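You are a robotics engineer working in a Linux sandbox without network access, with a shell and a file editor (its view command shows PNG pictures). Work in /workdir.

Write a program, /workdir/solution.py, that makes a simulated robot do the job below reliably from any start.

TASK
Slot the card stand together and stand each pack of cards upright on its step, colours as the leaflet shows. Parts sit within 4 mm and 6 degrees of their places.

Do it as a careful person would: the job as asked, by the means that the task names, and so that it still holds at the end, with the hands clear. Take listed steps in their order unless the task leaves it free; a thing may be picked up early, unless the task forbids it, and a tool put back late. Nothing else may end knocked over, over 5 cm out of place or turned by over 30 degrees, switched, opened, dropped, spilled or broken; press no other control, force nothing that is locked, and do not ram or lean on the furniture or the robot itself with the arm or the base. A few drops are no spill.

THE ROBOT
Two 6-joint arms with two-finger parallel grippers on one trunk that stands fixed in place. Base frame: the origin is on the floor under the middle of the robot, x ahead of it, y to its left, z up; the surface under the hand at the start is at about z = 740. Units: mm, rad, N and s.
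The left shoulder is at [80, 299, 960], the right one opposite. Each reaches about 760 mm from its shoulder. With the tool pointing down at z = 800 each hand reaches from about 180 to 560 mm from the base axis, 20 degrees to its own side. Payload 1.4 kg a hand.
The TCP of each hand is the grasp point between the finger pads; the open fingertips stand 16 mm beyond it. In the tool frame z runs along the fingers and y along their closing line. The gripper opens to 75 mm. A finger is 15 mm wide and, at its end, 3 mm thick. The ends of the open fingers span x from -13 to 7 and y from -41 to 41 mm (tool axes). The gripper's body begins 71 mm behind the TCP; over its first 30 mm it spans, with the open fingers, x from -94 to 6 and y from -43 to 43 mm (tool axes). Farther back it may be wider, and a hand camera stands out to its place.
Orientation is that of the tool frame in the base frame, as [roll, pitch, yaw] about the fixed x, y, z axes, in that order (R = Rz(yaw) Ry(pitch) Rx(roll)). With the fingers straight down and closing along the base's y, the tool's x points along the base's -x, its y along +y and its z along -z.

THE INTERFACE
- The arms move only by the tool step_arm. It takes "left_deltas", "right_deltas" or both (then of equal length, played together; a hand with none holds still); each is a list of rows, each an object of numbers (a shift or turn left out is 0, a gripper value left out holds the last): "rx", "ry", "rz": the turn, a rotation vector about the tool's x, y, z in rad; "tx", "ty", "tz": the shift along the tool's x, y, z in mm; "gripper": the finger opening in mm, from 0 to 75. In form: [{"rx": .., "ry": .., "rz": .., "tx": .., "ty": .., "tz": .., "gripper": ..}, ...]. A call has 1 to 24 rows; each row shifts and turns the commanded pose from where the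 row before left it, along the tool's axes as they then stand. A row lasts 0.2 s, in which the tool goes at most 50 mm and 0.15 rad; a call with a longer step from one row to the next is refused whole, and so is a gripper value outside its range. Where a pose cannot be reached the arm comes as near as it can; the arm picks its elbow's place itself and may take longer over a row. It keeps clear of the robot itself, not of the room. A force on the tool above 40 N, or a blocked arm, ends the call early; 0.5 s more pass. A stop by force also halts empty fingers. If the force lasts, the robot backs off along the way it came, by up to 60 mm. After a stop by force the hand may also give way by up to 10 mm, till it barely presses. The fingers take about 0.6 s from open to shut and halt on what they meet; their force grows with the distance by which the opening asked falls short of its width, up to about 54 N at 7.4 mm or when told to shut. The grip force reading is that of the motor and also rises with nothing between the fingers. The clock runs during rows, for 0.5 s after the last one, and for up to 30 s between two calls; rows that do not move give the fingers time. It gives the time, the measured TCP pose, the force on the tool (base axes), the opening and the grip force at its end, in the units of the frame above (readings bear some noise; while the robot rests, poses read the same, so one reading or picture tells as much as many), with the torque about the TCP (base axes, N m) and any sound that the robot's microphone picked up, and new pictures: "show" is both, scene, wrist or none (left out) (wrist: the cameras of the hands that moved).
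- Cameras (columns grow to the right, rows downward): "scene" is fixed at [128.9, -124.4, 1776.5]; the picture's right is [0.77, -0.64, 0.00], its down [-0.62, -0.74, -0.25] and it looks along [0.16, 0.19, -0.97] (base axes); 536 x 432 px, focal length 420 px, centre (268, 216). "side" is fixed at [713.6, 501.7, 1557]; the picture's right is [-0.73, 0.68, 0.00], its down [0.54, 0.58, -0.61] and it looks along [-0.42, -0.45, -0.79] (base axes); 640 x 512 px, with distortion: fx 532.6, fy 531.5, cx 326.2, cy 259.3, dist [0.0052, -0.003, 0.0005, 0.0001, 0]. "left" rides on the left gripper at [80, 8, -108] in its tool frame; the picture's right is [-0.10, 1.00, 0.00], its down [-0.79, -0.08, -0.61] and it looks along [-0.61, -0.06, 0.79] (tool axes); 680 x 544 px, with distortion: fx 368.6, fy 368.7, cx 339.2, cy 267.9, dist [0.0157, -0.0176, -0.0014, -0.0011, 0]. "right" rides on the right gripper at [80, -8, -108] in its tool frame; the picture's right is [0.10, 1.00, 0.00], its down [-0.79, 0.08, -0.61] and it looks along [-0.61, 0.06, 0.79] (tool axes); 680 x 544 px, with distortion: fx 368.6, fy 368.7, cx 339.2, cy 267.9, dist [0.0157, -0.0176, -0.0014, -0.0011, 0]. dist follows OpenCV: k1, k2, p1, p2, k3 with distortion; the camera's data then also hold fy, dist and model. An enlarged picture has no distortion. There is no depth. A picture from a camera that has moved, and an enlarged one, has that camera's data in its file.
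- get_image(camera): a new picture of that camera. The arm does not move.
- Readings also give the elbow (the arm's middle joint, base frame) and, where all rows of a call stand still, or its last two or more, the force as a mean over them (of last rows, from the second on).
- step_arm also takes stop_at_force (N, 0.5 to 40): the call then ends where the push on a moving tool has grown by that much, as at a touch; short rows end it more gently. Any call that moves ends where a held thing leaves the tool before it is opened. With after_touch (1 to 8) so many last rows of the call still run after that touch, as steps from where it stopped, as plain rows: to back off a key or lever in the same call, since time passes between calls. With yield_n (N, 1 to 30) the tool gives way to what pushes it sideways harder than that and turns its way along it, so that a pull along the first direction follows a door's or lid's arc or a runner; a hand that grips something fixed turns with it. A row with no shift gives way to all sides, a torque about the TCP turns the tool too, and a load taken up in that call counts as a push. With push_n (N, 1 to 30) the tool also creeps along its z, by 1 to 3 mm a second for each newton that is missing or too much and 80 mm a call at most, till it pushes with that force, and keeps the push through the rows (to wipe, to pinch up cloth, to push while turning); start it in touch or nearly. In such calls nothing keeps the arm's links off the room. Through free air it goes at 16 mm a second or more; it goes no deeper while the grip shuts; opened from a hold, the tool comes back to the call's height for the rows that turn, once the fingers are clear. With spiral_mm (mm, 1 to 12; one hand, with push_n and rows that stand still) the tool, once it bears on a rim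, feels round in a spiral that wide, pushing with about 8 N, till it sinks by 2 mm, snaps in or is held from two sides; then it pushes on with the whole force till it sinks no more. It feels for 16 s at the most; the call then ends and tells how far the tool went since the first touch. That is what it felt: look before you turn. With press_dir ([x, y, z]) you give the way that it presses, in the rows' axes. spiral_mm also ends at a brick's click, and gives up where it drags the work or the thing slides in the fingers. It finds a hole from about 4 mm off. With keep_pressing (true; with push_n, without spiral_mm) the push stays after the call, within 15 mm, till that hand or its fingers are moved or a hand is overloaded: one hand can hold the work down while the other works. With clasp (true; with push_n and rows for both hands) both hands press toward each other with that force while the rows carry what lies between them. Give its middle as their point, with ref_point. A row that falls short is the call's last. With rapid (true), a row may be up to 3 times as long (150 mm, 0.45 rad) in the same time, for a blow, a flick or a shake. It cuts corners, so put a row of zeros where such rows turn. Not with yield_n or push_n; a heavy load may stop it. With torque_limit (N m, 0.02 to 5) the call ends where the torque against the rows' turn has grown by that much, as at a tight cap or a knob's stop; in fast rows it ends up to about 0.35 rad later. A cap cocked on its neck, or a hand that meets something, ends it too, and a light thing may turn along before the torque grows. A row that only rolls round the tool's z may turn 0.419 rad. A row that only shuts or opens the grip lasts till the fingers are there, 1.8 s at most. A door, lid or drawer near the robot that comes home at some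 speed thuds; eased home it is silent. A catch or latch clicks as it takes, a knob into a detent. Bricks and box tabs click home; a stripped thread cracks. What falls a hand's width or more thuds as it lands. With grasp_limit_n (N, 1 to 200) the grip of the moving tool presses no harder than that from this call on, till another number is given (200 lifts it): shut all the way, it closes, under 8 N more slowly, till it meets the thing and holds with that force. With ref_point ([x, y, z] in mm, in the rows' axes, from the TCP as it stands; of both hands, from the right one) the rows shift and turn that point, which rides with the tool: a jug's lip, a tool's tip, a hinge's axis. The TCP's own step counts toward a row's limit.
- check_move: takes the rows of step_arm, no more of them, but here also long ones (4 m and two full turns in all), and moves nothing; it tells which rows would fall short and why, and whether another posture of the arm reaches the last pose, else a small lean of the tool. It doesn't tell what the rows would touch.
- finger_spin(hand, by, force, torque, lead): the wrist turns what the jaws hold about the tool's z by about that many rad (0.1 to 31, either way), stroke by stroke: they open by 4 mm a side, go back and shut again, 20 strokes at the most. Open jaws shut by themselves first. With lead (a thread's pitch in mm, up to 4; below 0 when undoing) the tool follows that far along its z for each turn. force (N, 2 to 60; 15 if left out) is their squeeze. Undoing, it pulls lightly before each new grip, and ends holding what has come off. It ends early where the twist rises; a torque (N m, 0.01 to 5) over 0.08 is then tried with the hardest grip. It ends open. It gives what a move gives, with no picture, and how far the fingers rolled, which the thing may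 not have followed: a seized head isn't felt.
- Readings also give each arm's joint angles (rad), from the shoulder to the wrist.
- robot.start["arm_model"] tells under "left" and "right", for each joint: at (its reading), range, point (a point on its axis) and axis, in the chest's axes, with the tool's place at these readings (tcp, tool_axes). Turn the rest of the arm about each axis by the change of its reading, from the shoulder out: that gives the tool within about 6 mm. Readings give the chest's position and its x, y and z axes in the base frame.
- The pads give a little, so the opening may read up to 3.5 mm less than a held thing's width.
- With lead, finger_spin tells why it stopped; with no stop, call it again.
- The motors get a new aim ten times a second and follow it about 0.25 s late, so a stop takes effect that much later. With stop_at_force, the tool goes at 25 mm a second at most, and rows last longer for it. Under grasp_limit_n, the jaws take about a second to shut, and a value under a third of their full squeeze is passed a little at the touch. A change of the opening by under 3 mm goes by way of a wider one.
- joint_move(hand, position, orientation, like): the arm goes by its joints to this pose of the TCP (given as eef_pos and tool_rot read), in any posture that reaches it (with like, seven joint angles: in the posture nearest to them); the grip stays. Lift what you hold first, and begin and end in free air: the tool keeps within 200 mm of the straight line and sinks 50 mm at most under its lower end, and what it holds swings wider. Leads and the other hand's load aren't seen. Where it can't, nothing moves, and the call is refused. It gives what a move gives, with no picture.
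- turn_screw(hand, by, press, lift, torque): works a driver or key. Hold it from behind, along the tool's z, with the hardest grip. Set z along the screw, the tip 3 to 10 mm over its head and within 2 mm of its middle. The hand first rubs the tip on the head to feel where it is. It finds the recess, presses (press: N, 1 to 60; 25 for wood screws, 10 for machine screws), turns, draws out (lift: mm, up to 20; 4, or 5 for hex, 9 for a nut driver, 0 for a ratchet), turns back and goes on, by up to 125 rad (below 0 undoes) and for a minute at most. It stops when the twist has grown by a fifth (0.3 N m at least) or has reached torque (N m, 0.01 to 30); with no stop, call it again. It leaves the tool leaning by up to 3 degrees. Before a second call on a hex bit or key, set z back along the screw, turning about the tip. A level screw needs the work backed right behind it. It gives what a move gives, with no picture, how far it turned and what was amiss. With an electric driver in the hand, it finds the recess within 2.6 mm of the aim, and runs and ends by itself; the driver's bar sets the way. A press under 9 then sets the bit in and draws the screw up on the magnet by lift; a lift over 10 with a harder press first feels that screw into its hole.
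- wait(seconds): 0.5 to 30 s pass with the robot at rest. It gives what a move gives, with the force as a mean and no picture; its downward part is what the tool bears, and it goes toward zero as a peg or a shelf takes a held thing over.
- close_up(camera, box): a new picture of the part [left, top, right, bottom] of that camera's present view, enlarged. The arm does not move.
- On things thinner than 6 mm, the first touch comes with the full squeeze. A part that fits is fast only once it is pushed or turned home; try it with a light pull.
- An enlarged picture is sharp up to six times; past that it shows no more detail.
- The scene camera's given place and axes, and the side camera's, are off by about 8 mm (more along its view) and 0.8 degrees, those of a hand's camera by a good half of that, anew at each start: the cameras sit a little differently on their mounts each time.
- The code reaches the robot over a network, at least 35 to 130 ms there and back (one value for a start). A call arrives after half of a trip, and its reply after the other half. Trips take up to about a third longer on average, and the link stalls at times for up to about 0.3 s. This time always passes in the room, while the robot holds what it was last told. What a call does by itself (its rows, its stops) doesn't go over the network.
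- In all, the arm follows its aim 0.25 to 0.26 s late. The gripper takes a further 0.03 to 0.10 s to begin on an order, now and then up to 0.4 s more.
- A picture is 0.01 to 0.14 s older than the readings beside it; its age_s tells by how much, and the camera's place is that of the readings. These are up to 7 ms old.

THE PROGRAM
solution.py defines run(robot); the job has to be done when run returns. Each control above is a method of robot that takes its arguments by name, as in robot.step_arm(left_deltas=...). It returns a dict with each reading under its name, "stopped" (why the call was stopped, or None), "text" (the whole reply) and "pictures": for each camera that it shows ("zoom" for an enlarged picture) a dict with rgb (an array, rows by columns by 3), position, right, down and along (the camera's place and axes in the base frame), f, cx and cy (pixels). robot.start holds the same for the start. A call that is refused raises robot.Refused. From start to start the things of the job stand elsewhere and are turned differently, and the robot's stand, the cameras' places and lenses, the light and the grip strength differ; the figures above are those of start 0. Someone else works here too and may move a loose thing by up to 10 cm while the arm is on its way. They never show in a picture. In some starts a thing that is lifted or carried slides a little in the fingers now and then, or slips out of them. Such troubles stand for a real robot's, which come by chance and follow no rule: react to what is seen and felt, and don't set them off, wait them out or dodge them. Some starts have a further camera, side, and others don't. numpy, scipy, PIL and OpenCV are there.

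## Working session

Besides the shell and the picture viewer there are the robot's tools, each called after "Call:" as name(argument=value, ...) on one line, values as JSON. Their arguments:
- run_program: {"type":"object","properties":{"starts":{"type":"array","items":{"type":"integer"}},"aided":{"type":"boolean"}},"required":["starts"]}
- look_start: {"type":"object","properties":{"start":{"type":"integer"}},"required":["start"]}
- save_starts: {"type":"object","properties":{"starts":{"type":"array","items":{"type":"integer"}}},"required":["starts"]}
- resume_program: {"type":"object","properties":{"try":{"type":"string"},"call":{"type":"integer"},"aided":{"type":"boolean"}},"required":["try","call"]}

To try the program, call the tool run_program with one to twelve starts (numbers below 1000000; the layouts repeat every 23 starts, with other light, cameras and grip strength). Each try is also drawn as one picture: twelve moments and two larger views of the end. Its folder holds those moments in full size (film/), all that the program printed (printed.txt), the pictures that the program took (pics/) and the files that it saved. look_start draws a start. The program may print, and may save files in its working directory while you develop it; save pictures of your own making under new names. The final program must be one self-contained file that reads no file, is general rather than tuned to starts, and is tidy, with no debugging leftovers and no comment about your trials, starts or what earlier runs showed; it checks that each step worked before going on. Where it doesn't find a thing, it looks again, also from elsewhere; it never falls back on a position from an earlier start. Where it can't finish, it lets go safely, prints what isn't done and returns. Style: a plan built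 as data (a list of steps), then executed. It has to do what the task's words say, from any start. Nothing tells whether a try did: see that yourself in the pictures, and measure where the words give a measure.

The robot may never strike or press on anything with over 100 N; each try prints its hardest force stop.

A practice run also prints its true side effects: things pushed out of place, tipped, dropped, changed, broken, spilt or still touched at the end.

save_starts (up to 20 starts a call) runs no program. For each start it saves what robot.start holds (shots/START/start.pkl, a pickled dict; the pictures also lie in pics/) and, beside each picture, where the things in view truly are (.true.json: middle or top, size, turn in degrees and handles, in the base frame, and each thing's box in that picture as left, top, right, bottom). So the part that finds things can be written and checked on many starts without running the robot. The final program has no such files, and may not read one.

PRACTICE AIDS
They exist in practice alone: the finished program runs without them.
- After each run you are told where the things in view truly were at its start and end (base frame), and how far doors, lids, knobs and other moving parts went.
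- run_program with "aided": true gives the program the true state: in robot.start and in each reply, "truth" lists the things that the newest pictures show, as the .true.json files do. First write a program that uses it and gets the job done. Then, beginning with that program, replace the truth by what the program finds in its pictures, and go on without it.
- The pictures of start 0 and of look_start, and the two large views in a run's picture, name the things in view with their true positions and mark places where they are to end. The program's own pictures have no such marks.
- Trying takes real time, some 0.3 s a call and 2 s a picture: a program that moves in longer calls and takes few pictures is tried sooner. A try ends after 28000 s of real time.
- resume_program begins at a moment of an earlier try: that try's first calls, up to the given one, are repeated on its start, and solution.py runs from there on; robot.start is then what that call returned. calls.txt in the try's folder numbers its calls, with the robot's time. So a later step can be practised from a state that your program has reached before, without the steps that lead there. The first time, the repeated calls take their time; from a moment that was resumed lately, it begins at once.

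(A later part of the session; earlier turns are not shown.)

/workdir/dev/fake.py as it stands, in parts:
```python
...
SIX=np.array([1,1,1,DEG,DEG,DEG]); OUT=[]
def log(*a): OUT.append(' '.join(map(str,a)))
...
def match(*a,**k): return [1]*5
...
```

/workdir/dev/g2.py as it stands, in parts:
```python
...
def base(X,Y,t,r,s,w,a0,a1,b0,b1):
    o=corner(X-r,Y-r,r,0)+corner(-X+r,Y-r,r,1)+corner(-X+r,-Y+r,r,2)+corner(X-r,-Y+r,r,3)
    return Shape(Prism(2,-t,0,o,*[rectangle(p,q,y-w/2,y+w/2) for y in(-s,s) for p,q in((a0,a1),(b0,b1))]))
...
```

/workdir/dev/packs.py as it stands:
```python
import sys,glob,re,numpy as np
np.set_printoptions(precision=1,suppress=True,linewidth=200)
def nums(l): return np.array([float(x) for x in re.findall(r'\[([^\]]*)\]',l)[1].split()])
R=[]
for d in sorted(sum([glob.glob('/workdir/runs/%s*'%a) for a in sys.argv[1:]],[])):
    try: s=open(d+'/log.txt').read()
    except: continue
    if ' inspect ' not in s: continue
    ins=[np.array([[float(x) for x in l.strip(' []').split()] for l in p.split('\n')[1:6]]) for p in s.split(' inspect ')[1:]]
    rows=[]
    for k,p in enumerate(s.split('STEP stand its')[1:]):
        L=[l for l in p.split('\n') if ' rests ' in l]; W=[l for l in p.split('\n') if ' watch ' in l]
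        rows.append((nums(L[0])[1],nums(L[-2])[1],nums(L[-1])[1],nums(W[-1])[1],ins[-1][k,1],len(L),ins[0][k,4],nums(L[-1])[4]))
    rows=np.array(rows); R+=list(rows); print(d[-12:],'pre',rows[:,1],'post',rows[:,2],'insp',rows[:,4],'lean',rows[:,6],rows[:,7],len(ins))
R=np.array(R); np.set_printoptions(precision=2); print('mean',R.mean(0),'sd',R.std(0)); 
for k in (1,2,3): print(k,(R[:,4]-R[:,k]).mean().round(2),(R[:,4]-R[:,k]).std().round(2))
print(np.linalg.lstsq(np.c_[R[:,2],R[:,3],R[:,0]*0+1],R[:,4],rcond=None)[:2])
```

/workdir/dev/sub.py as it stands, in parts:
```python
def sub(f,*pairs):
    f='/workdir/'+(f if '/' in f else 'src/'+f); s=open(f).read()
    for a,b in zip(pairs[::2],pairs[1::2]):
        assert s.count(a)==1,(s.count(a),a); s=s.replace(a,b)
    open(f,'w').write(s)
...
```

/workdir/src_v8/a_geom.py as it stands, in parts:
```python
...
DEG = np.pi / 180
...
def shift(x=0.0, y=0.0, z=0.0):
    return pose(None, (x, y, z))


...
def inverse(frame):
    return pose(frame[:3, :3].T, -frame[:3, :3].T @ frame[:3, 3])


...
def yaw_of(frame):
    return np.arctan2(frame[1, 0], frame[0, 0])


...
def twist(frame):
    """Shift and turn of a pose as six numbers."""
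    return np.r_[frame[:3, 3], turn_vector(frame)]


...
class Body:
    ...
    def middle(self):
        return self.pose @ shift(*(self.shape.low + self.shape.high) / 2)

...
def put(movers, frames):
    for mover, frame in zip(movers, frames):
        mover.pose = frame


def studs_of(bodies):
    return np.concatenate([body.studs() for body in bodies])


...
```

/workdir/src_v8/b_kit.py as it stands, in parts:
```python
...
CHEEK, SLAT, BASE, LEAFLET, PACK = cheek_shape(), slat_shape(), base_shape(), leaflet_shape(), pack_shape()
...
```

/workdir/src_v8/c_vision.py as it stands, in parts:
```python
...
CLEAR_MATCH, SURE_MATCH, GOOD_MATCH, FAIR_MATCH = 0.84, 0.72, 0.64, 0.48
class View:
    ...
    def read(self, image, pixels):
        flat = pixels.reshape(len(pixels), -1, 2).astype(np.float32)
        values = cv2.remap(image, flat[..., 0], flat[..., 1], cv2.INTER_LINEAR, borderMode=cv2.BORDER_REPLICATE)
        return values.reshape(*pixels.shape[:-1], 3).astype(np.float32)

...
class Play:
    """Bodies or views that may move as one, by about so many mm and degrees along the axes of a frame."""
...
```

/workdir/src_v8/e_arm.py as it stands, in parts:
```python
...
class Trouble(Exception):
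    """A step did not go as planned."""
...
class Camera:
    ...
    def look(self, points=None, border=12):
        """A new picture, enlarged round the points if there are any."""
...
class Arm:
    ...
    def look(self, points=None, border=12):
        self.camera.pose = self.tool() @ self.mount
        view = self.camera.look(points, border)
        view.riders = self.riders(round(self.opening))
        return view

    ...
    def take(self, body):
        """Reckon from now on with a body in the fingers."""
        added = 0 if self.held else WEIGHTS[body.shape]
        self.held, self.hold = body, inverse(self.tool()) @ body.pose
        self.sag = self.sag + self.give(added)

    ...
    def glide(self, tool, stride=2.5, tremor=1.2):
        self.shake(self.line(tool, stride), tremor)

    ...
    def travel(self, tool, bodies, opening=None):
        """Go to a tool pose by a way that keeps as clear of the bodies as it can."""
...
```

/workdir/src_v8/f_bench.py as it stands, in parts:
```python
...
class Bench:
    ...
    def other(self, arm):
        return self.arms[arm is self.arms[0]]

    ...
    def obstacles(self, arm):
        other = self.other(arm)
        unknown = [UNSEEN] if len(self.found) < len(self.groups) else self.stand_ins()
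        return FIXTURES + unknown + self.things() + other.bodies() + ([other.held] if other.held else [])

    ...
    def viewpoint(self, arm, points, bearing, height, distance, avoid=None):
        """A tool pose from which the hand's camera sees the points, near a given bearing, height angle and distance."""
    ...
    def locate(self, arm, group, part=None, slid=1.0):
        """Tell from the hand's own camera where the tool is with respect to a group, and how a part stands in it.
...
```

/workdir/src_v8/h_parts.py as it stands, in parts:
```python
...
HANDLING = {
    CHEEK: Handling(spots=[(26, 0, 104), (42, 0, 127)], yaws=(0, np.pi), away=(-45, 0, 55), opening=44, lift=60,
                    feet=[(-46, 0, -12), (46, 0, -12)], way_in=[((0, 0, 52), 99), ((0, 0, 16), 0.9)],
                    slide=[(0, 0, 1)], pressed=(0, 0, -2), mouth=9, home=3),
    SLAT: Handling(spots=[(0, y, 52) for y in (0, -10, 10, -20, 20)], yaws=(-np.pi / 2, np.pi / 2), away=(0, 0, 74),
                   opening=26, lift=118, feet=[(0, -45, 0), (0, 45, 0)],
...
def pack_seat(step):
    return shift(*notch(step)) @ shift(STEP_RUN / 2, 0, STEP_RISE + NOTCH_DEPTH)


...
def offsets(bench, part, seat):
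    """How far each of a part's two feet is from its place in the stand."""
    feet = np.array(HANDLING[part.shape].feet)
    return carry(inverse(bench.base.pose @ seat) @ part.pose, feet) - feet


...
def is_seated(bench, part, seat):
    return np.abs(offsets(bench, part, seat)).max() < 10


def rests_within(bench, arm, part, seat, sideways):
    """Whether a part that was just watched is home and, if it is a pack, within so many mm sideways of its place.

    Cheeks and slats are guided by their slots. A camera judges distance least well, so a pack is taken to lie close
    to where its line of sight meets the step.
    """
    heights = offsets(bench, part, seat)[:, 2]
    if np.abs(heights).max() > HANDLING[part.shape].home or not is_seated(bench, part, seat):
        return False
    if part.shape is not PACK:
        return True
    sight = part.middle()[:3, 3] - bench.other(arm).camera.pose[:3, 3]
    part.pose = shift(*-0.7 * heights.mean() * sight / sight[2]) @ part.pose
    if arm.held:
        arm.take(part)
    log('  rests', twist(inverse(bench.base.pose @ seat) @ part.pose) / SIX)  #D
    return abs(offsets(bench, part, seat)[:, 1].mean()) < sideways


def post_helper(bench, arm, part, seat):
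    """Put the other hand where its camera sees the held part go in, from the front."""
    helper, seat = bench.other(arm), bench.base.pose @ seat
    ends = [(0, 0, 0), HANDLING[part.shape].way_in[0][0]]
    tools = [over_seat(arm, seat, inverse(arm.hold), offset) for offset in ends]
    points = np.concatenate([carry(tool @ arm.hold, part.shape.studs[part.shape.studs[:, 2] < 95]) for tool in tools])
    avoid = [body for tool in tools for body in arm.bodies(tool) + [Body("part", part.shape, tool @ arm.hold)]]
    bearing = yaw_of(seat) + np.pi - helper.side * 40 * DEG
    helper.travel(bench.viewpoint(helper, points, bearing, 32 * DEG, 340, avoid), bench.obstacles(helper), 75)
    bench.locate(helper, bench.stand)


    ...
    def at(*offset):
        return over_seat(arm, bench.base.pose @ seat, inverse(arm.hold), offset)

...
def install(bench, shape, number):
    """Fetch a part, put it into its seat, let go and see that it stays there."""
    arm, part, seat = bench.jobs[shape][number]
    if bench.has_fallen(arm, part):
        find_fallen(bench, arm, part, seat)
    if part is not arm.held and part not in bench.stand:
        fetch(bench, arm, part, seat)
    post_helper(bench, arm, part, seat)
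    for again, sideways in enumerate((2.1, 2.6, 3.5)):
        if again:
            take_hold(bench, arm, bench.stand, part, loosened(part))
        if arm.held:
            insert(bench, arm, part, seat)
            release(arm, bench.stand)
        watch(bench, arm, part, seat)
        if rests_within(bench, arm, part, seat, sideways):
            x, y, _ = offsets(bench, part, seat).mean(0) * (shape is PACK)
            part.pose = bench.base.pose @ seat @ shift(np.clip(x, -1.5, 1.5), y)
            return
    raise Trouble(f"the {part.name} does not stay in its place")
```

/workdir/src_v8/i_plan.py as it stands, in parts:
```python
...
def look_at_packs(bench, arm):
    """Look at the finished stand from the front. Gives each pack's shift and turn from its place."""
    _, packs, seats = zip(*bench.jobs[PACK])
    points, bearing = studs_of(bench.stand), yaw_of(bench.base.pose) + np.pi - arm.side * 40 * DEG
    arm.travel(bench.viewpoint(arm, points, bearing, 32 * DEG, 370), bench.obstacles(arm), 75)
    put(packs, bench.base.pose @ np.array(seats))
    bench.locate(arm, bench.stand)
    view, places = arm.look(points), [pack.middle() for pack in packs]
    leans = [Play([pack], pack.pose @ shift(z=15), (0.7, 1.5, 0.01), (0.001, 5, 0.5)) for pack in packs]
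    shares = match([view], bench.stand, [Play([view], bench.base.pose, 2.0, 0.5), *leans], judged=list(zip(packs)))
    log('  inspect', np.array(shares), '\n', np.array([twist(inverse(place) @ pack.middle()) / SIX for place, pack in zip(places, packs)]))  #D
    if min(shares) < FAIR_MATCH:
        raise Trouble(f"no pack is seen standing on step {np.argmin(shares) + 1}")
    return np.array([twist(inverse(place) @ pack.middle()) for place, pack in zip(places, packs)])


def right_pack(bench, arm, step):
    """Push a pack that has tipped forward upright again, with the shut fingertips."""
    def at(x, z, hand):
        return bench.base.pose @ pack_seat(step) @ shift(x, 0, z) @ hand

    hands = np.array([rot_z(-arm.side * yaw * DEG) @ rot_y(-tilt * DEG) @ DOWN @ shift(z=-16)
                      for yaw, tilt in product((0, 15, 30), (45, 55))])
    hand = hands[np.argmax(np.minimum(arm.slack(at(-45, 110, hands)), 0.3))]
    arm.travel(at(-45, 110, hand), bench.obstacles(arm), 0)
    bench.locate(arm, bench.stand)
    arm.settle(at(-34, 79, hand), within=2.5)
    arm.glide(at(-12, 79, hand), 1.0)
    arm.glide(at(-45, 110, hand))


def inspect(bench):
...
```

```bash
cd /workdir && cat dev/sub.py && python3 - <<'E'
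exec(open('dev/sub.py').read())
s=open('src/h_parts.py').read()
a=s.index('def rests_within'); b=s.index('def post_helper')
s=s[:a]+'''def gauge(bench, helper, judged):
    """The shift and turn of some packs from their places, taking it that they stand on their steps."""
    bodies = [body for body in bench.stand if body not in judged] + judged
    packs = [pack for _, pack, _ in bench.jobs[PACK] if pack in bodies]
    put(packs, [bench.base.pose @ seat for _, _, seat in bench.jobs[PACK]])
    view, places = helper.look(studs_of(bodies)), [pack.middle() for pack in judged]
    leans = [Play([pack], pack.pose @ shift(z=15), (0.7, 1.5, 0.01), (0.001, 5, 0.5)) for pack in packs]
    loose = [Play([view], bench.base.pose, 2.0, 0.5), *leans]
    shares = match([view], bodies, loose, (), bench.other(helper).bodies(), list(zip(judged)))
    if min(shares) < FAIR_MATCH:
        raise Trouble(f"no pack is seen standing on step {packs.index(judged[np.argmin(shares)]) + 1}")
    if len(judged) > 1: log('  inspect', np.array(shares), '\\n', np.array([twist(inverse(place) @ pack.middle()) / SIX for place, pack in zip(places, judged)]))  #D
    else: log('  rests', twist(inverse(places[0]) @ judged[0].middle()) / SIX, np.array([twist(inverse(bench.base.pose @ pack_seat(k)) @ p.pose)[[1, 4]] / (1, DEG) for k, p in enumerate(packs)]).T.round(1).tolist())  #D
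    return np.array([twist(inverse(place) @ pack.middle()) for place, pack in zip(places, judged)])


def rests_within(bench, arm, part, seat, sideways):
    """Whether a part that was just watched is home; a pack, which no slot guides, within so many mm sideways."""
    if np.abs(offsets(bench, part, seat)[:, 2]).max() > HANDLING[part.shape].home or not is_seated(bench, part, seat):
        return False
    if part.shape is not PACK:
        return True
    miss = gauge(bench, bench.other(arm), [part])[0, 1]
    if arm.held:
        arm.take(part)
    return abs(miss) < sideways


'''+s[b:]
open('src/h_parts.py','w').write(s)
sub('h_parts.py',"""            x, y, _ = offsets(bench, part, seat).mean(0) * (shape is PACK)
            part.pose = bench.base.pose @ seat @ shift(np.clip(x, -1.5, 1.5), y)
""","""            if shape is not PACK:
                part.pose = bench.base.pose @ seat
""")
s=open('src/i_plan.py').read()
a=s.index('    _, packs, seats = zip(*bench.jobs[PACK])'); b=s.index('def right_pack')
s=s[:a]+'''    points, bearing = studs_of(bench.stand), yaw_of(bench.base.pose) + np.pi - arm.side * 40 * DEG
    arm.travel(bench.viewpoint(arm, points, bearing, 32 * DEG, 370), bench.obstacles(arm), 75)
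    bench.locate(arm, bench.stand)
    return gauge(bench, arm, [pack for _, pack, _ in bench.jobs[PACK]])


'''+s[b:]
s=s.replace("""    arm.glide(at(-45, 110, hand))
""","""    arm.glide(at(-45, 110, hand))
    bench.jobs[PACK][step][1].pose = bench.base.pose @ pack_seat(step)
""")
open('src/i_plan.py','w').write(s)
E
python3 dev/fake.py 12 && python3 dev/build.py
```

```text
def sub(f,*pairs):
    f='/workdir/'+(f if '/' in f else 'src/'+f); s=open(f).read()
    for a,b in zip(pairs[::2],pairs[1::2]):
        assert s.count(a)==1,(s.count(a),a); s=s.replace(a,b)
    open(f,'w').write(s)
def cut(f,a,b,new):
    f='/workdir/'+(f if '/' in f else 'src/'+f); s=open(f).read(); i=s.index(a); j=s.index(b,i) if b else len(s)
    open(f,'w').write(s[:i]+new+s[j:])
12 26s rows 3738 basemoves 1 0/15 0/15 0/15 0/15 0/15 0/15 0/20 0/30 0/15 0/15 0/25 0/30 0/40 min slack/reach/free [0.32, 0.07, 1.8] cost 5.4 maxchecks 99
1831 lines
```

Call:
run_program(starts=[150,138,107,134,109,145], aided=true)

```text
start 150: the program ran to its end; ended at 1131 s after 533 calls; force stops 0; side effects: none; picture: runs/038_start150/film.png
truly, at the start (base frame, mm): card stand base middle [422.0, -7.0, 749.0], turned 161.0 degrees; stepped cheek middle [453.0, 342.0, 838.0], turned -92.0 degrees; stepped cheek middle [485.0, -359.0, 838.0], turned -80.0 degrees; teal name slat middle [349.0, 227.0, 790.0], turned -92.0 degrees; plain slat middle [389.0, 226.0, 790.0], turned -92.0 degrees; plain slat middle [429.0, 224.0, 790.0], turned -92.0 degrees; plain slat middle [469.0, 223.0, 790.0], turned -92.0 degrees; plain slat middle [509.0, 222.0, 790.0], turned -92.0 degrees; plain slat middle [549.0, 220.0, 790.0], turned -92.0 degrees; yellow notecard pack middle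 [465.0, -245.0, 793.0], turned -80.0 degrees; pink notecard pack middle [562.0, -228.0, 793.0], turned -80.0 degrees; green notecard pack middle [369.0, -262.0, 793.0], turned -80.0 degrees; purple notecard pack middle [417.0, -254.0, 793.0], turned -80.0 degrees; blue notecard pack middle [514.0, -237.0, 793.0], turned -80.0 degrees; slat tray middle [450.0, 254.0, 756.0], turned -92.0 degrees; card pack tray middle [471.0, -281.0, 756.0], turned -80.0 degrees
truly, at the end (base frame, mm): card stand base middle [366.0, -8.0, 749.0], turned -89.0 degrees; stepped cheek middle [366.0, 37.0, 837.0], turned -89.0 degrees; stepped cheek middle [367.0, -53.0, 837.0], turned -89.0 degrees; teal name slat middle [314.0, -8.0, 802.0], turned -89.0 degrees; plain slat middle [335.0, -8.0, 828.0], turned -89.0 degrees; plain slat middle [356.0, -8.0, 854.0], turned -89.0 degrees; plain slat middle [377.0, -8.0, 880.0], turned -89.0 degrees; plain slat middle [398.0, -7.0, 906.0], turned -89.0 degrees; plain slat middle [419.0, -7.0, 932.0], turned -89.0 degrees; yellow notecard pack middle [325.0, -10.0, 859.0], turned -89.0 degrees; pink notecard pack middle [345.0, -8.0, 885.0], turned -89.0 degrees; green notecard pack middle [366.0, -9.0, 911.0], turned -89.0 degrees; purple notecard pack middle [387.0, -7.0, 937.0], turned -89.0 degrees; blue notecard pack middle [408.0, -8.0, 963.0], turned -89.0 degrees; card pack tray middle [472.0, -281.0, 756.0], turned -80.0 degrees; slat tray middle [449.0, 254.0, 756.0], turned -92.0 degrees
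The stand is slotted together and every pack stands on its step.

start 138: the program ran to its end; ended at 1272 s after 571 calls; force stops 0; side effects: none; picture: runs/038_start138/film.png
truly, at the start (base frame, mm): card stand base middle [436.0, 74.0, 749.0], turned 85.0 degrees; stepped cheek middle [401.0, 446.0, 838.0], turned -90.0 degrees; stepped cheek middle [399.0, -267.0, 838.0], turned -91.0 degrees; teal name slat middle [302.0, 327.0, 790.0], turned -90.0 degrees; plain slat middle [342.0, 327.0, 790.0], turned -90.0 degrees; plain slat middle [382.0, 327.0, 790.0], turned -90.0 degrees; plain slat middle [422.0, 328.0, 790.0], turned -90.0 degrees; plain slat middle [462.0, 328.0, 790.0], turned -90.0 degrees; plain slat middle [502.0, 328.0, 790.0], turned -90.0 degrees; yellow notecard pack middle [401.0, -151.0, 793.0], turned -91.0 degrees; pink notecard pack middle [498.0, -152.0, 793.0], turned -91.0 degrees; green notecard pack middle [303.0, -150.0, 793.0], turned -91.0 degrees; purple notecard pack middle [352.0, -150.0, 793.0], turned -91.0 degrees; blue notecard pack middle [449.0, -152.0, 793.0], turned -91.0 degrees; card pack tray middle [400.0, -187.0, 756.0], turned -91.0 degrees; slat tray middle [402.0, 358.0, 756.0], turned -90.0 degrees
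truly, at the end (base frame, mm): card stand base middle [349.0, 50.0, 749.0], turned -89.0 degrees; stepped cheek middle [349.0, 96.0, 837.0], turned -89.0 degrees; stepped cheek middle [350.0, 5.0, 837.0], turned -89.0 degrees; teal name slat middle [297.0, 50.0, 802.0], turned -89.0 degrees; plain slat middle [318.0, 50.0, 828.0], turned -89.0 degrees; plain slat middle [339.0, 50.0, 854.0], turned -89.0 degrees; plain slat middle [360.0, 51.0, 880.0], turned -89.0 degrees; plain slat middle [380.0, 51.0, 906.0], turned -89.0 degrees; plain slat middle [402.0, 51.0, 932.0], turned -89.0 degrees; yellow notecard pack middle [308.0, 49.0, 859.0], turned -89.0 degrees; pink notecard pack middle [327.0, 49.0, 885.0], turned -89.0 degrees; green notecard pack middle [349.0, 49.0, 911.0], turned -89.0 degrees; purple notecard pack middle [369.0, 48.0, 937.0], turned -89.0 degrees; blue notecard pack middle [389.0, 48.0, 963.0], turned -89.0 degrees; slat tray middle [401.0, 357.0, 756.0], turned -89.0 degrees; card pack tray middle [400.0, -187.0, 756.0], turned -91.0 degrees
The stand is slotted together and every pack stands on its step.

start 107: the program ran to its end; ended at 1290 s after 563 calls; force stops 0; side effects: none; picture: runs/038_start107/film.png
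truly, at the start (base frame, mm): card stand base middle [465.0, -99.0, 749.0], turned 33.0 degrees; stepped cheek middle [493.0, 257.0, 838.0], turned -92.0 degrees; stepped cheek middle [494.0, -445.0, 838.0], turned -90.0 degrees; teal name slat middle [390.0, 142.0, 790.0], turned -92.0 degrees; plain slat middle [430.0, 141.0, 790.0], turned -92.0 degrees; plain slat middle [470.0, 140.0, 790.0], turned -92.0 degrees; plain slat middle [510.0, 139.0, 790.0], turned -92.0 degrees; plain slat middle [550.0, 138.0, 790.0], turned -92.0 degrees; plain slat middle [590.0, 136.0, 790.0], turned -92.0 degrees; yellow notecard pack middle [493.0, -329.0, 793.0], turned -90.0 degrees; pink notecard pack middle [591.0, -329.0, 793.0], turned -90.0 degrees; green notecard pack middle [395.0, -330.0, 793.0], turned -90.0 degrees; purple notecard pack middle [444.0, -330.0, 793.0], turned -90.0 degrees; blue notecard pack middle [542.0, -329.0, 793.0], turned -90.0 degrees; slat tray middle [491.0, 169.0, 756.0], turned -92.0 degrees; card pack tray middle [493.0, -365.0, 756.0], turned -90.0 degrees
truly, at the end (base frame, mm): card stand base middle [396.0, -63.0, 749.0], turned -90.0 degrees; stepped cheek middle [396.0, -18.0, 837.0], turned -90.0 degrees; stepped cheek middle [396.0, -108.0, 837.0], turned -90.0 degrees; teal name slat middle [344.0, -63.0, 802.0], turned -90.0 degrees; plain slat middle [365.0, -63.0, 828.0], turned -90.0 degrees; plain slat middle [386.0, -63.0, 854.0], turned -90.0 degrees; plain slat middle [406.0, -63.0, 880.0], turned -90.0 degrees; plain slat middle [428.0, -63.0, 906.0], turned -90.0 degrees; plain slat middle [448.0, -63.0, 932.0], turned -90.0 degrees; yellow notecard pack middle [353.0, -62.0, 859.0], turned -90.0 degrees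; pink notecard pack middle [374.0, -64.0, 885.0], turned -90.0 degrees; green notecard pack middle [396.0, -63.0, 911.0], turned -90.0 degrees; purple notecard pack middle [415.0, -63.0, 937.0], turned -90.0 degrees; blue notecard pack middle [437.0, -65.0, 963.0], turned -90.0 degrees; card pack tray middle [493.0, -365.0, 756.0], turned -89.0 degrees
The stand is slotted together and every pack stands on its step.

start 134: the program ran to its end; ended at 1258 s after 561 calls; force stops 0; side effects: none; picture: runs/038_start134/film.png
truly, at the start (base frame, mm): card stand base middle [545.0, 40.0, 749.0], turned -19.0 degrees; stepped cheek middle [500.0, 393.0, 838.0], turned -90.0 degrees; stepped cheek middle [529.0, -314.0, 838.0], turned -73.0 degrees; teal name slat middle [400.0, 275.0, 790.0], turned -90.0 degrees; plain slat middle [440.0, 275.0, 790.0], turned -90.0 degrees; plain slat middle [480.0, 275.0, 790.0], turned -90.0 degrees; plain slat middle [520.0, 275.0, 790.0], turned -90.0 degrees; plain slat middle [560.0, 275.0, 790.0], turned -90.0 degrees; plain slat middle [600.0, 275.0, 790.0], turned -90.0 degrees; yellow notecard pack middle [495.0, -203.0, 793.0], turned -73.0 degrees; pink notecard pack middle [589.0, -175.0, 793.0], turned -73.0 degrees; green notecard pack middle [401.0, -232.0, 793.0], turned -73.0 degrees; purple notecard pack middle [448.0, -218.0, 793.0], turned -73.0 degrees; blue notecard pack middle [542.0, -189.0, 793.0], turned -73.0 degrees; slat tray middle [500.0, 305.0, 756.0], turned -90.0 degrees; card pack tray middle [505.0, -238.0, 756.0], turned -73.0 degrees
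truly, at the end (base frame, mm): card stand base middle [407.0, -3.0, 749.0], turned -90.0 degrees; stepped cheek middle [407.0, 42.0, 837.0], turned -89.0 degrees; stepped cheek middle [408.0, -48.0, 837.0], turned -89.0 degrees; teal name slat middle [355.0, -4.0, 802.0], turned -90.0 degrees; plain slat middle [376.0, -3.0, 828.0], turned -89.0 degrees; plain slat middle [397.0, -3.0, 854.0], turned -90.0 degrees; plain slat middle [418.0, -3.0, 880.0], turned -89.0 degrees; plain slat middle [439.0, -3.0, 906.0], turned -89.0 degrees; plain slat middle [460.0, -3.0, 932.0], turned -89.0 degrees; yellow notecard pack middle [366.0, -5.0, 859.0], turned -89.0 degrees; pink notecard pack middle [385.0, -4.0, 885.0], turned -89.0 degrees; green notecard pack middle [408.0, -5.0, 911.0], turned -89.0 degrees; purple notecard pack middle [428.0, -3.0, 937.0], turned -89.0 degrees; blue notecard pack middle [448.0, -5.0, 963.0], turned -89.0 degrees; slat tray middle [500.0, 305.0, 756.0], turned -90.0 degrees; card pack tray middle [504.0, -238.0, 756.0], turned -73.0 degrees
The stand is slotted together and every pack stands on its step.

start 109: the program ran to its end; ended at 1121 s after 521 calls; force stops 0; side effects: none; picture: runs/038_start109/film.png
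truly, at the start (base frame, mm): card stand base middle [466.0, 16.0, 749.0], turned -6.0 degrees; stepped cheek middle [507.0, 363.0, 838.0], turned -92.0 degrees; stepped cheek middle [507.0, -353.0, 838.0], turned -94.0 degrees; teal name slat middle [402.0, 249.0, 790.0], turned -92.0 degrees; plain slat middle [442.0, 248.0, 790.0], turned -92.0 degrees; plain slat middle [482.0, 246.0, 790.0], turned -92.0 degrees; plain slat middle [522.0, 244.0, 790.0], turned -92.0 degrees; plain slat middle [562.0, 243.0, 790.0], turned -92.0 degrees; plain slat middle [602.0, 241.0, 790.0], turned -92.0 degrees; yellow notecard pack middle [515.0, -237.0, 793.0], turned -94.0 degrees; pink notecard pack middle [613.0, -244.0, 793.0], turned -94.0 degrees; green notecard pack middle [417.0, -230.0, 793.0], turned -94.0 degrees; purple notecard pack middle [466.0, -234.0, 793.0], turned -94.0 degrees; blue notecard pack middle [564.0, -241.0, 793.0], turned -94.0 degrees; card pack tray middle [512.0, -273.0, 756.0], turned -94.0 degrees; slat tray middle [503.0, 275.0, 756.0], turned -92.0 degrees
truly, at the end (base frame, mm): card stand base middle [415.0, -20.0, 749.0], turned -90.0 degrees; stepped cheek middle [416.0, 25.0, 837.0], turned -90.0 degrees; stepped cheek middle [415.0, -65.0, 837.0], turned -90.0 degrees; teal name slat middle [363.0, -19.0, 802.0], turned -90.0 degrees; plain slat middle [384.0, -20.0, 828.0], turned -90.0 degrees; plain slat middle [404.0, -20.0, 854.0], turned -90.0 degrees; plain slat middle [426.0, -20.0, 880.0], turned -90.0 degrees; plain slat middle [447.0, -20.0, 906.0], turned -90.0 degrees; plain slat middle [468.0, -20.0, 932.0], turned -90.0 degrees; yellow notecard pack middle [373.0, -22.0, 859.0], turned -90.0 degrees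; pink notecard pack middle [393.0, -21.0, 885.0], turned -90.0 degrees; green notecard pack middle [413.0, -22.0, 911.0], turned -90.0 degrees; purple notecard pack middle [438.0, -21.0, 937.0], turned -90.0 degrees; blue notecard pack middle [457.0, -20.0, 963.0], turned -90.0 degrees; slat tray middle [498.0, 275.0, 756.0], turned -93.0 degrees; card pack tray middle [512.0, -273.0, 756.0], turned -94.0 degrees
The stand is slotted together and every pack stands on its step.

start 145: the program ran to its end; ended at 1233 s after 567 calls; force stops 0; side effects: none; picture: runs/038_start145/film.png
truly, at the start (base frame, mm): card stand base middle [488.0, -123.0, 749.0], turned 10.0 degrees; stepped cheek middle [443.0, 237.0, 838.0], turned -86.0 degrees; stepped cheek middle [447.0, -460.0, 838.0], turned -93.0 degrees; teal name slat middle [351.0, 113.0, 790.0], turned -86.0 degrees; plain slat middle [391.0, 115.0, 790.0], turned -86.0 degrees; plain slat middle [431.0, 118.0, 790.0], turned -86.0 degrees; plain slat middle [471.0, 121.0, 790.0], turned -86.0 degrees; plain slat middle [511.0, 124.0, 790.0], turned -86.0 degrees; plain slat middle [551.0, 126.0, 790.0], turned -86.0 degrees; yellow notecard pack middle [453.0, -344.0, 793.0], turned -93.0 degrees; pink notecard pack middle [551.0, -349.0, 793.0], turned -93.0 degrees; green notecard pack middle [355.0, -339.0, 793.0], turned -93.0 degrees; purple notecard pack middle [404.0, -341.0, 793.0], turned -93.0 degrees; blue notecard pack middle [502.0, -346.0, 793.0], turned -93.0 degrees; card pack tray middle [451.0, -380.0, 756.0], turned -93.0 degrees; slat tray middle [449.0, 149.0, 756.0], turned -86.0 degrees
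truly, at the end (base frame, mm): card stand base middle [355.0, -94.0, 749.0], turned -91.0 degrees; stepped cheek middle [356.0, -48.0, 837.0], turned -91.0 degrees; stepped cheek middle [355.0, -139.0, 837.0], turned -90.0 degrees; teal name slat middle [303.0, -93.0, 802.0], turned -90.0 degrees; plain slat middle [324.0, -93.0, 828.0], turned -90.0 degrees; plain slat middle [345.0, -93.0, 854.0], turned -90.0 degrees; plain slat middle [366.0, -94.0, 880.0], turned -90.0 degrees; plain slat middle [387.0, -94.0, 906.0], turned -90.0 degrees; plain slat middle [408.0, -94.0, 932.0], turned -90.0 degrees; yellow notecard pack middle [313.0, -94.0, 859.0], turned -90.0 degrees; pink notecard pack middle [333.0, -94.0, 885.0], turned -90.0 degrees; green notecard pack middle [355.0, -94.0, 911.0], turned -90.0 degrees; purple notecard pack middle [375.0, -94.0, 937.0], turned -90.0 degrees; blue notecard pack middle [396.0, -94.0, 963.0], turned -90.0 degrees; card pack tray middle [451.0, -380.0, 756.0], turned -93.0 degrees
While trying to slot in slat 1: the right arm did not get there: out of reach
The stand is slotted together and every pack stands on its step.
```

```bash
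cd /workdir && ls && ls src dev && python3 dev/packs.py 038 2>&1 | tail -50
```

```text
dev
pics
runs
shots
solution.py
src
src_v1
src_v2
src_v3
src_v4
src_v5
src_v6
src_v7
src_v8
start0
v
dev:
all.sh
build.py
dbg.py
draw.py
f1.pkl
f1.py
f1b.py
f2.py
fake.py
g1.py
g2.py
g3.py
g4.py
g5.py
k.py
lib.py
ls.py
mem.py
mont.py
ov.py
p1.py
p2.py
p3.py
p4.py
p5.py
packs.py
packs2.py
packs3.py
rep.py
sagstat.py
shares.py
slides.py
solution_035.py
solution_037.py
sub.py
t1.py
t2.py
t3.py
t4.py
t5.py
truth.py
x1.py
x10.py
x11.py
x12.py
x13.py
x2.py
x3.py
x4.py
x5.py
x6.py
x7.py
x8.py
x9.py
x_base.py
y1.py
zs.py

src:
a_geom.py
b_kit.py
c_vision.py
d_body.py
e_arm.py
f_bench.py
g_base.py
h_parts.py
i_plan.py
038_start107 pre [-0.6 -1.  -0.  -0.5 -0.2] post [ 0.7 -0.4  1.1  0.2 -1.6] insp [ 0.3 -0.8  0.8 -0.  -1.3] lean [-0.8 -1.  -0.4 -1.4 -1.2] [-0.4 -0.9 -0.6 -1.2 -1.2] 1
038_start109 pre [-0.5 -0.9 -0.8 -0.9  0.5] post [-1.7 -0.4 -1.3 -0.7 -0.3] insp [-1.8 -0.7 -1.8 -0.2  0.1] lean [-0.2 -0.7 -1.4 -0.1 -0.8] [-0.4 -0.8 -1.   0.1 -0.3] 1
038_start134 pre [-0.1 -0.3 -0.1  0.8  0.6] post [-0.7 -0.3 -1.   1.4 -1.6] insp [-0.9 -0.8 -1.4  1.1 -1.4] lean [-0.1 -1.  -0.7 -0.9 -1.7] [-0.3 -1.2 -0.3 -0.4 -0.9] 1
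038_start138 pre [-0.6  0.5 -0.5 -0.7 -0.4] post [-0.5 -0.3 -0.6 -2.   0.2] insp [-0.6 -0.7 -0.8 -1.9 -2.2] lean [-0.2 -1.2 -8.5 -1.6 -2.7] [-0.6 -1.2 -0.7 -0.9 -1.3] 2
038_start145 pre [ 0.2  0.2  0.1 -0.4 -0.1] post [-0.7 -0.5 -0.1 -0.4  0.1] insp [-1.  -0.9 -0.4 -0.8 -0.3] lean [-0.7 -1.2 -1.2 -1.9 -1.9] [-0.7 -1.1 -0.9 -1.  -0.8] 1
038_start150 pre [ 0.1  0.1 -0.8 -0.5 -0.3] post [-1.1  0.2 -0.5  0.4 -1.1] insp [-1.4 -0.1 -0.8  0.4 -0.1] lean [-0.6 -1.2 -1.2 -1.7 -1.9] [-0.4 -1.1 -0.7 -0.9 -1.1] 1
mean [-1.2  -0.23 -0.46 -0.96 -0.69  2.77 -1.33 -0.77] sd [1.6  0.48 0.77 0.93 0.77 0.76 1.46 0.35]
1 -0.45 0.8
2 -0.23 0.52
3 0.28 0.53
(array([ 0.36,  0.46, -0.08]), array([4.74]))
```

```bash
cd /workdir && wc -l src/*.py && diff -r src src_v8 | head -200
```

```text
  225 src/a_geom.py
   94 src/b_kit.py
  283 src/c_vision.py
   90 src/d_body.py
  318 src/e_arm.py
  183 src/f_bench.py
  110 src/g_base.py
  285 src/h_parts.py
  188 src/i_plan.py
 1776 total
diff -r src/h_parts.py src_v8/h_parts.py
166,181d165
< def gauge(bench, helper, judged):
<     """The shift and turn of some packs from their places, taking it that they stand on their steps."""
<     bodies = [body for body in bench.stand if body not in judged] + judged
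<     packs = [pack for _, pack, _ in bench.jobs[PACK] if pack in bodies]
<     put(packs, [bench.base.pose @ seat for _, _, seat in bench.jobs[PACK]])
<     view, places = helper.look(studs_of(bodies)), [pack.middle() for pack in judged]
<     leans = [Play([pack], pack.pose @ shift(z=15), (0.7, 1.5, 0.01), (0.001, 5, 0.5)) for pack in packs]
<     loose = [Play([view], bench.base.pose, 2.0, 0.5), *leans]
<     shares = match([view], bodies, loose, (), bench.other(helper).bodies(), list(zip(judged)))
<     if min(shares) < FAIR_MATCH:
<         raise Trouble(f"no pack is seen standing on step {packs.index(judged[np.argmin(shares)]) + 1}")
<     if len(judged) > 1: log('  inspect', np.array(shares), '\n', np.array([twist(inverse(place) @ pack.middle()) / SIX for place, pack in zip(places, judged)]))  #D
<     else: log('  rests', twist(inverse(places[0]) @ judged[0].middle()) / SIX, np.array([twist(inverse(bench.base.pose @ pack_seat(k)) @ p.pose)[[1, 4]] / (1, DEG) for k, p in enumerate(packs)]).T.round(1).tolist())  #D
<     return np.array([twist(inverse(place) @ pack.middle()) for place, pack in zip(places, judged)])
< 
< 
183,184c167,173
<     """Whether a part that was just watched is home; a pack, which no slot guides, within so many mm sideways."""
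<     if np.abs(offsets(bench, part, seat)[:, 2]).max() > HANDLING[part.shape].home or not is_seated(bench, part, seat):
---
>     """Whether a part that was just watched is home and, if it is a pack, within so many mm sideways of its place.
> 
>     Cheeks and slats are guided by their slots. A camera judges distance least well, so a pack is taken to lie close
>     to where its line of sight meets the step.
>     """
>     heights = offsets(bench, part, seat)[:, 2]
>     if np.abs(heights).max() > HANDLING[part.shape].home or not is_seated(bench, part, seat):
188c177,178
<     miss = gauge(bench, bench.other(arm), [part])[0, 1]
---
>     sight = part.middle()[:3, 3] - bench.other(arm).camera.pose[:3, 3]
>     part.pose = shift(*-0.7 * heights.mean() * sight / sight[2]) @ part.pose
191c181,182
<     return abs(miss) < sideways
---
>     log('  rests', twist(inverse(bench.base.pose @ seat) @ part.pose) / SIX)  #D
>     return abs(offsets(bench, part, seat)[:, 1].mean()) < sideways
282,283c273,274
<             if shape is not PACK:
<                 part.pose = bench.base.pose @ seat
---
>             x, y, _ = offsets(bench, part, seat).mean(0) * (shape is PACK)
>             part.pose = bench.base.pose @ seat @ shift(np.clip(x, -1.5, 1.5), y)
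diff -r src/i_plan.py src_v8/i_plan.py
59a60
>     _, packs, seats = zip(*bench.jobs[PACK])
61a63
>     put(packs, bench.base.pose @ np.array(seats))
63c65,71
<     return gauge(bench, arm, [pack for _, pack, _ in bench.jobs[PACK]])
---
>     view, places = arm.look(points), [pack.middle() for pack in packs]
>     leans = [Play([pack], pack.pose @ shift(z=15), (0.7, 1.5, 0.01), (0.001, 5, 0.5)) for pack in packs]
>     shares = match([view], bench.stand, [Play([view], bench.base.pose, 2.0, 0.5), *leans], judged=list(zip(packs)))
>     log('  inspect', np.array(shares), '\n', np.array([twist(inverse(place) @ pack.middle()) / SIX for place, pack in zip(places, packs)]))  #D
>     if min(shares) < FAIR_MATCH:
>         raise Trouble(f"no pack is seen standing on step {np.argmin(shares) + 1}")
>     return np.array([twist(inverse(place) @ pack.middle()) for place, pack in zip(places, packs)])
79d86
<     bench.jobs[PACK][step][1].pose = bench.base.pose @ pack_seat(step)
```

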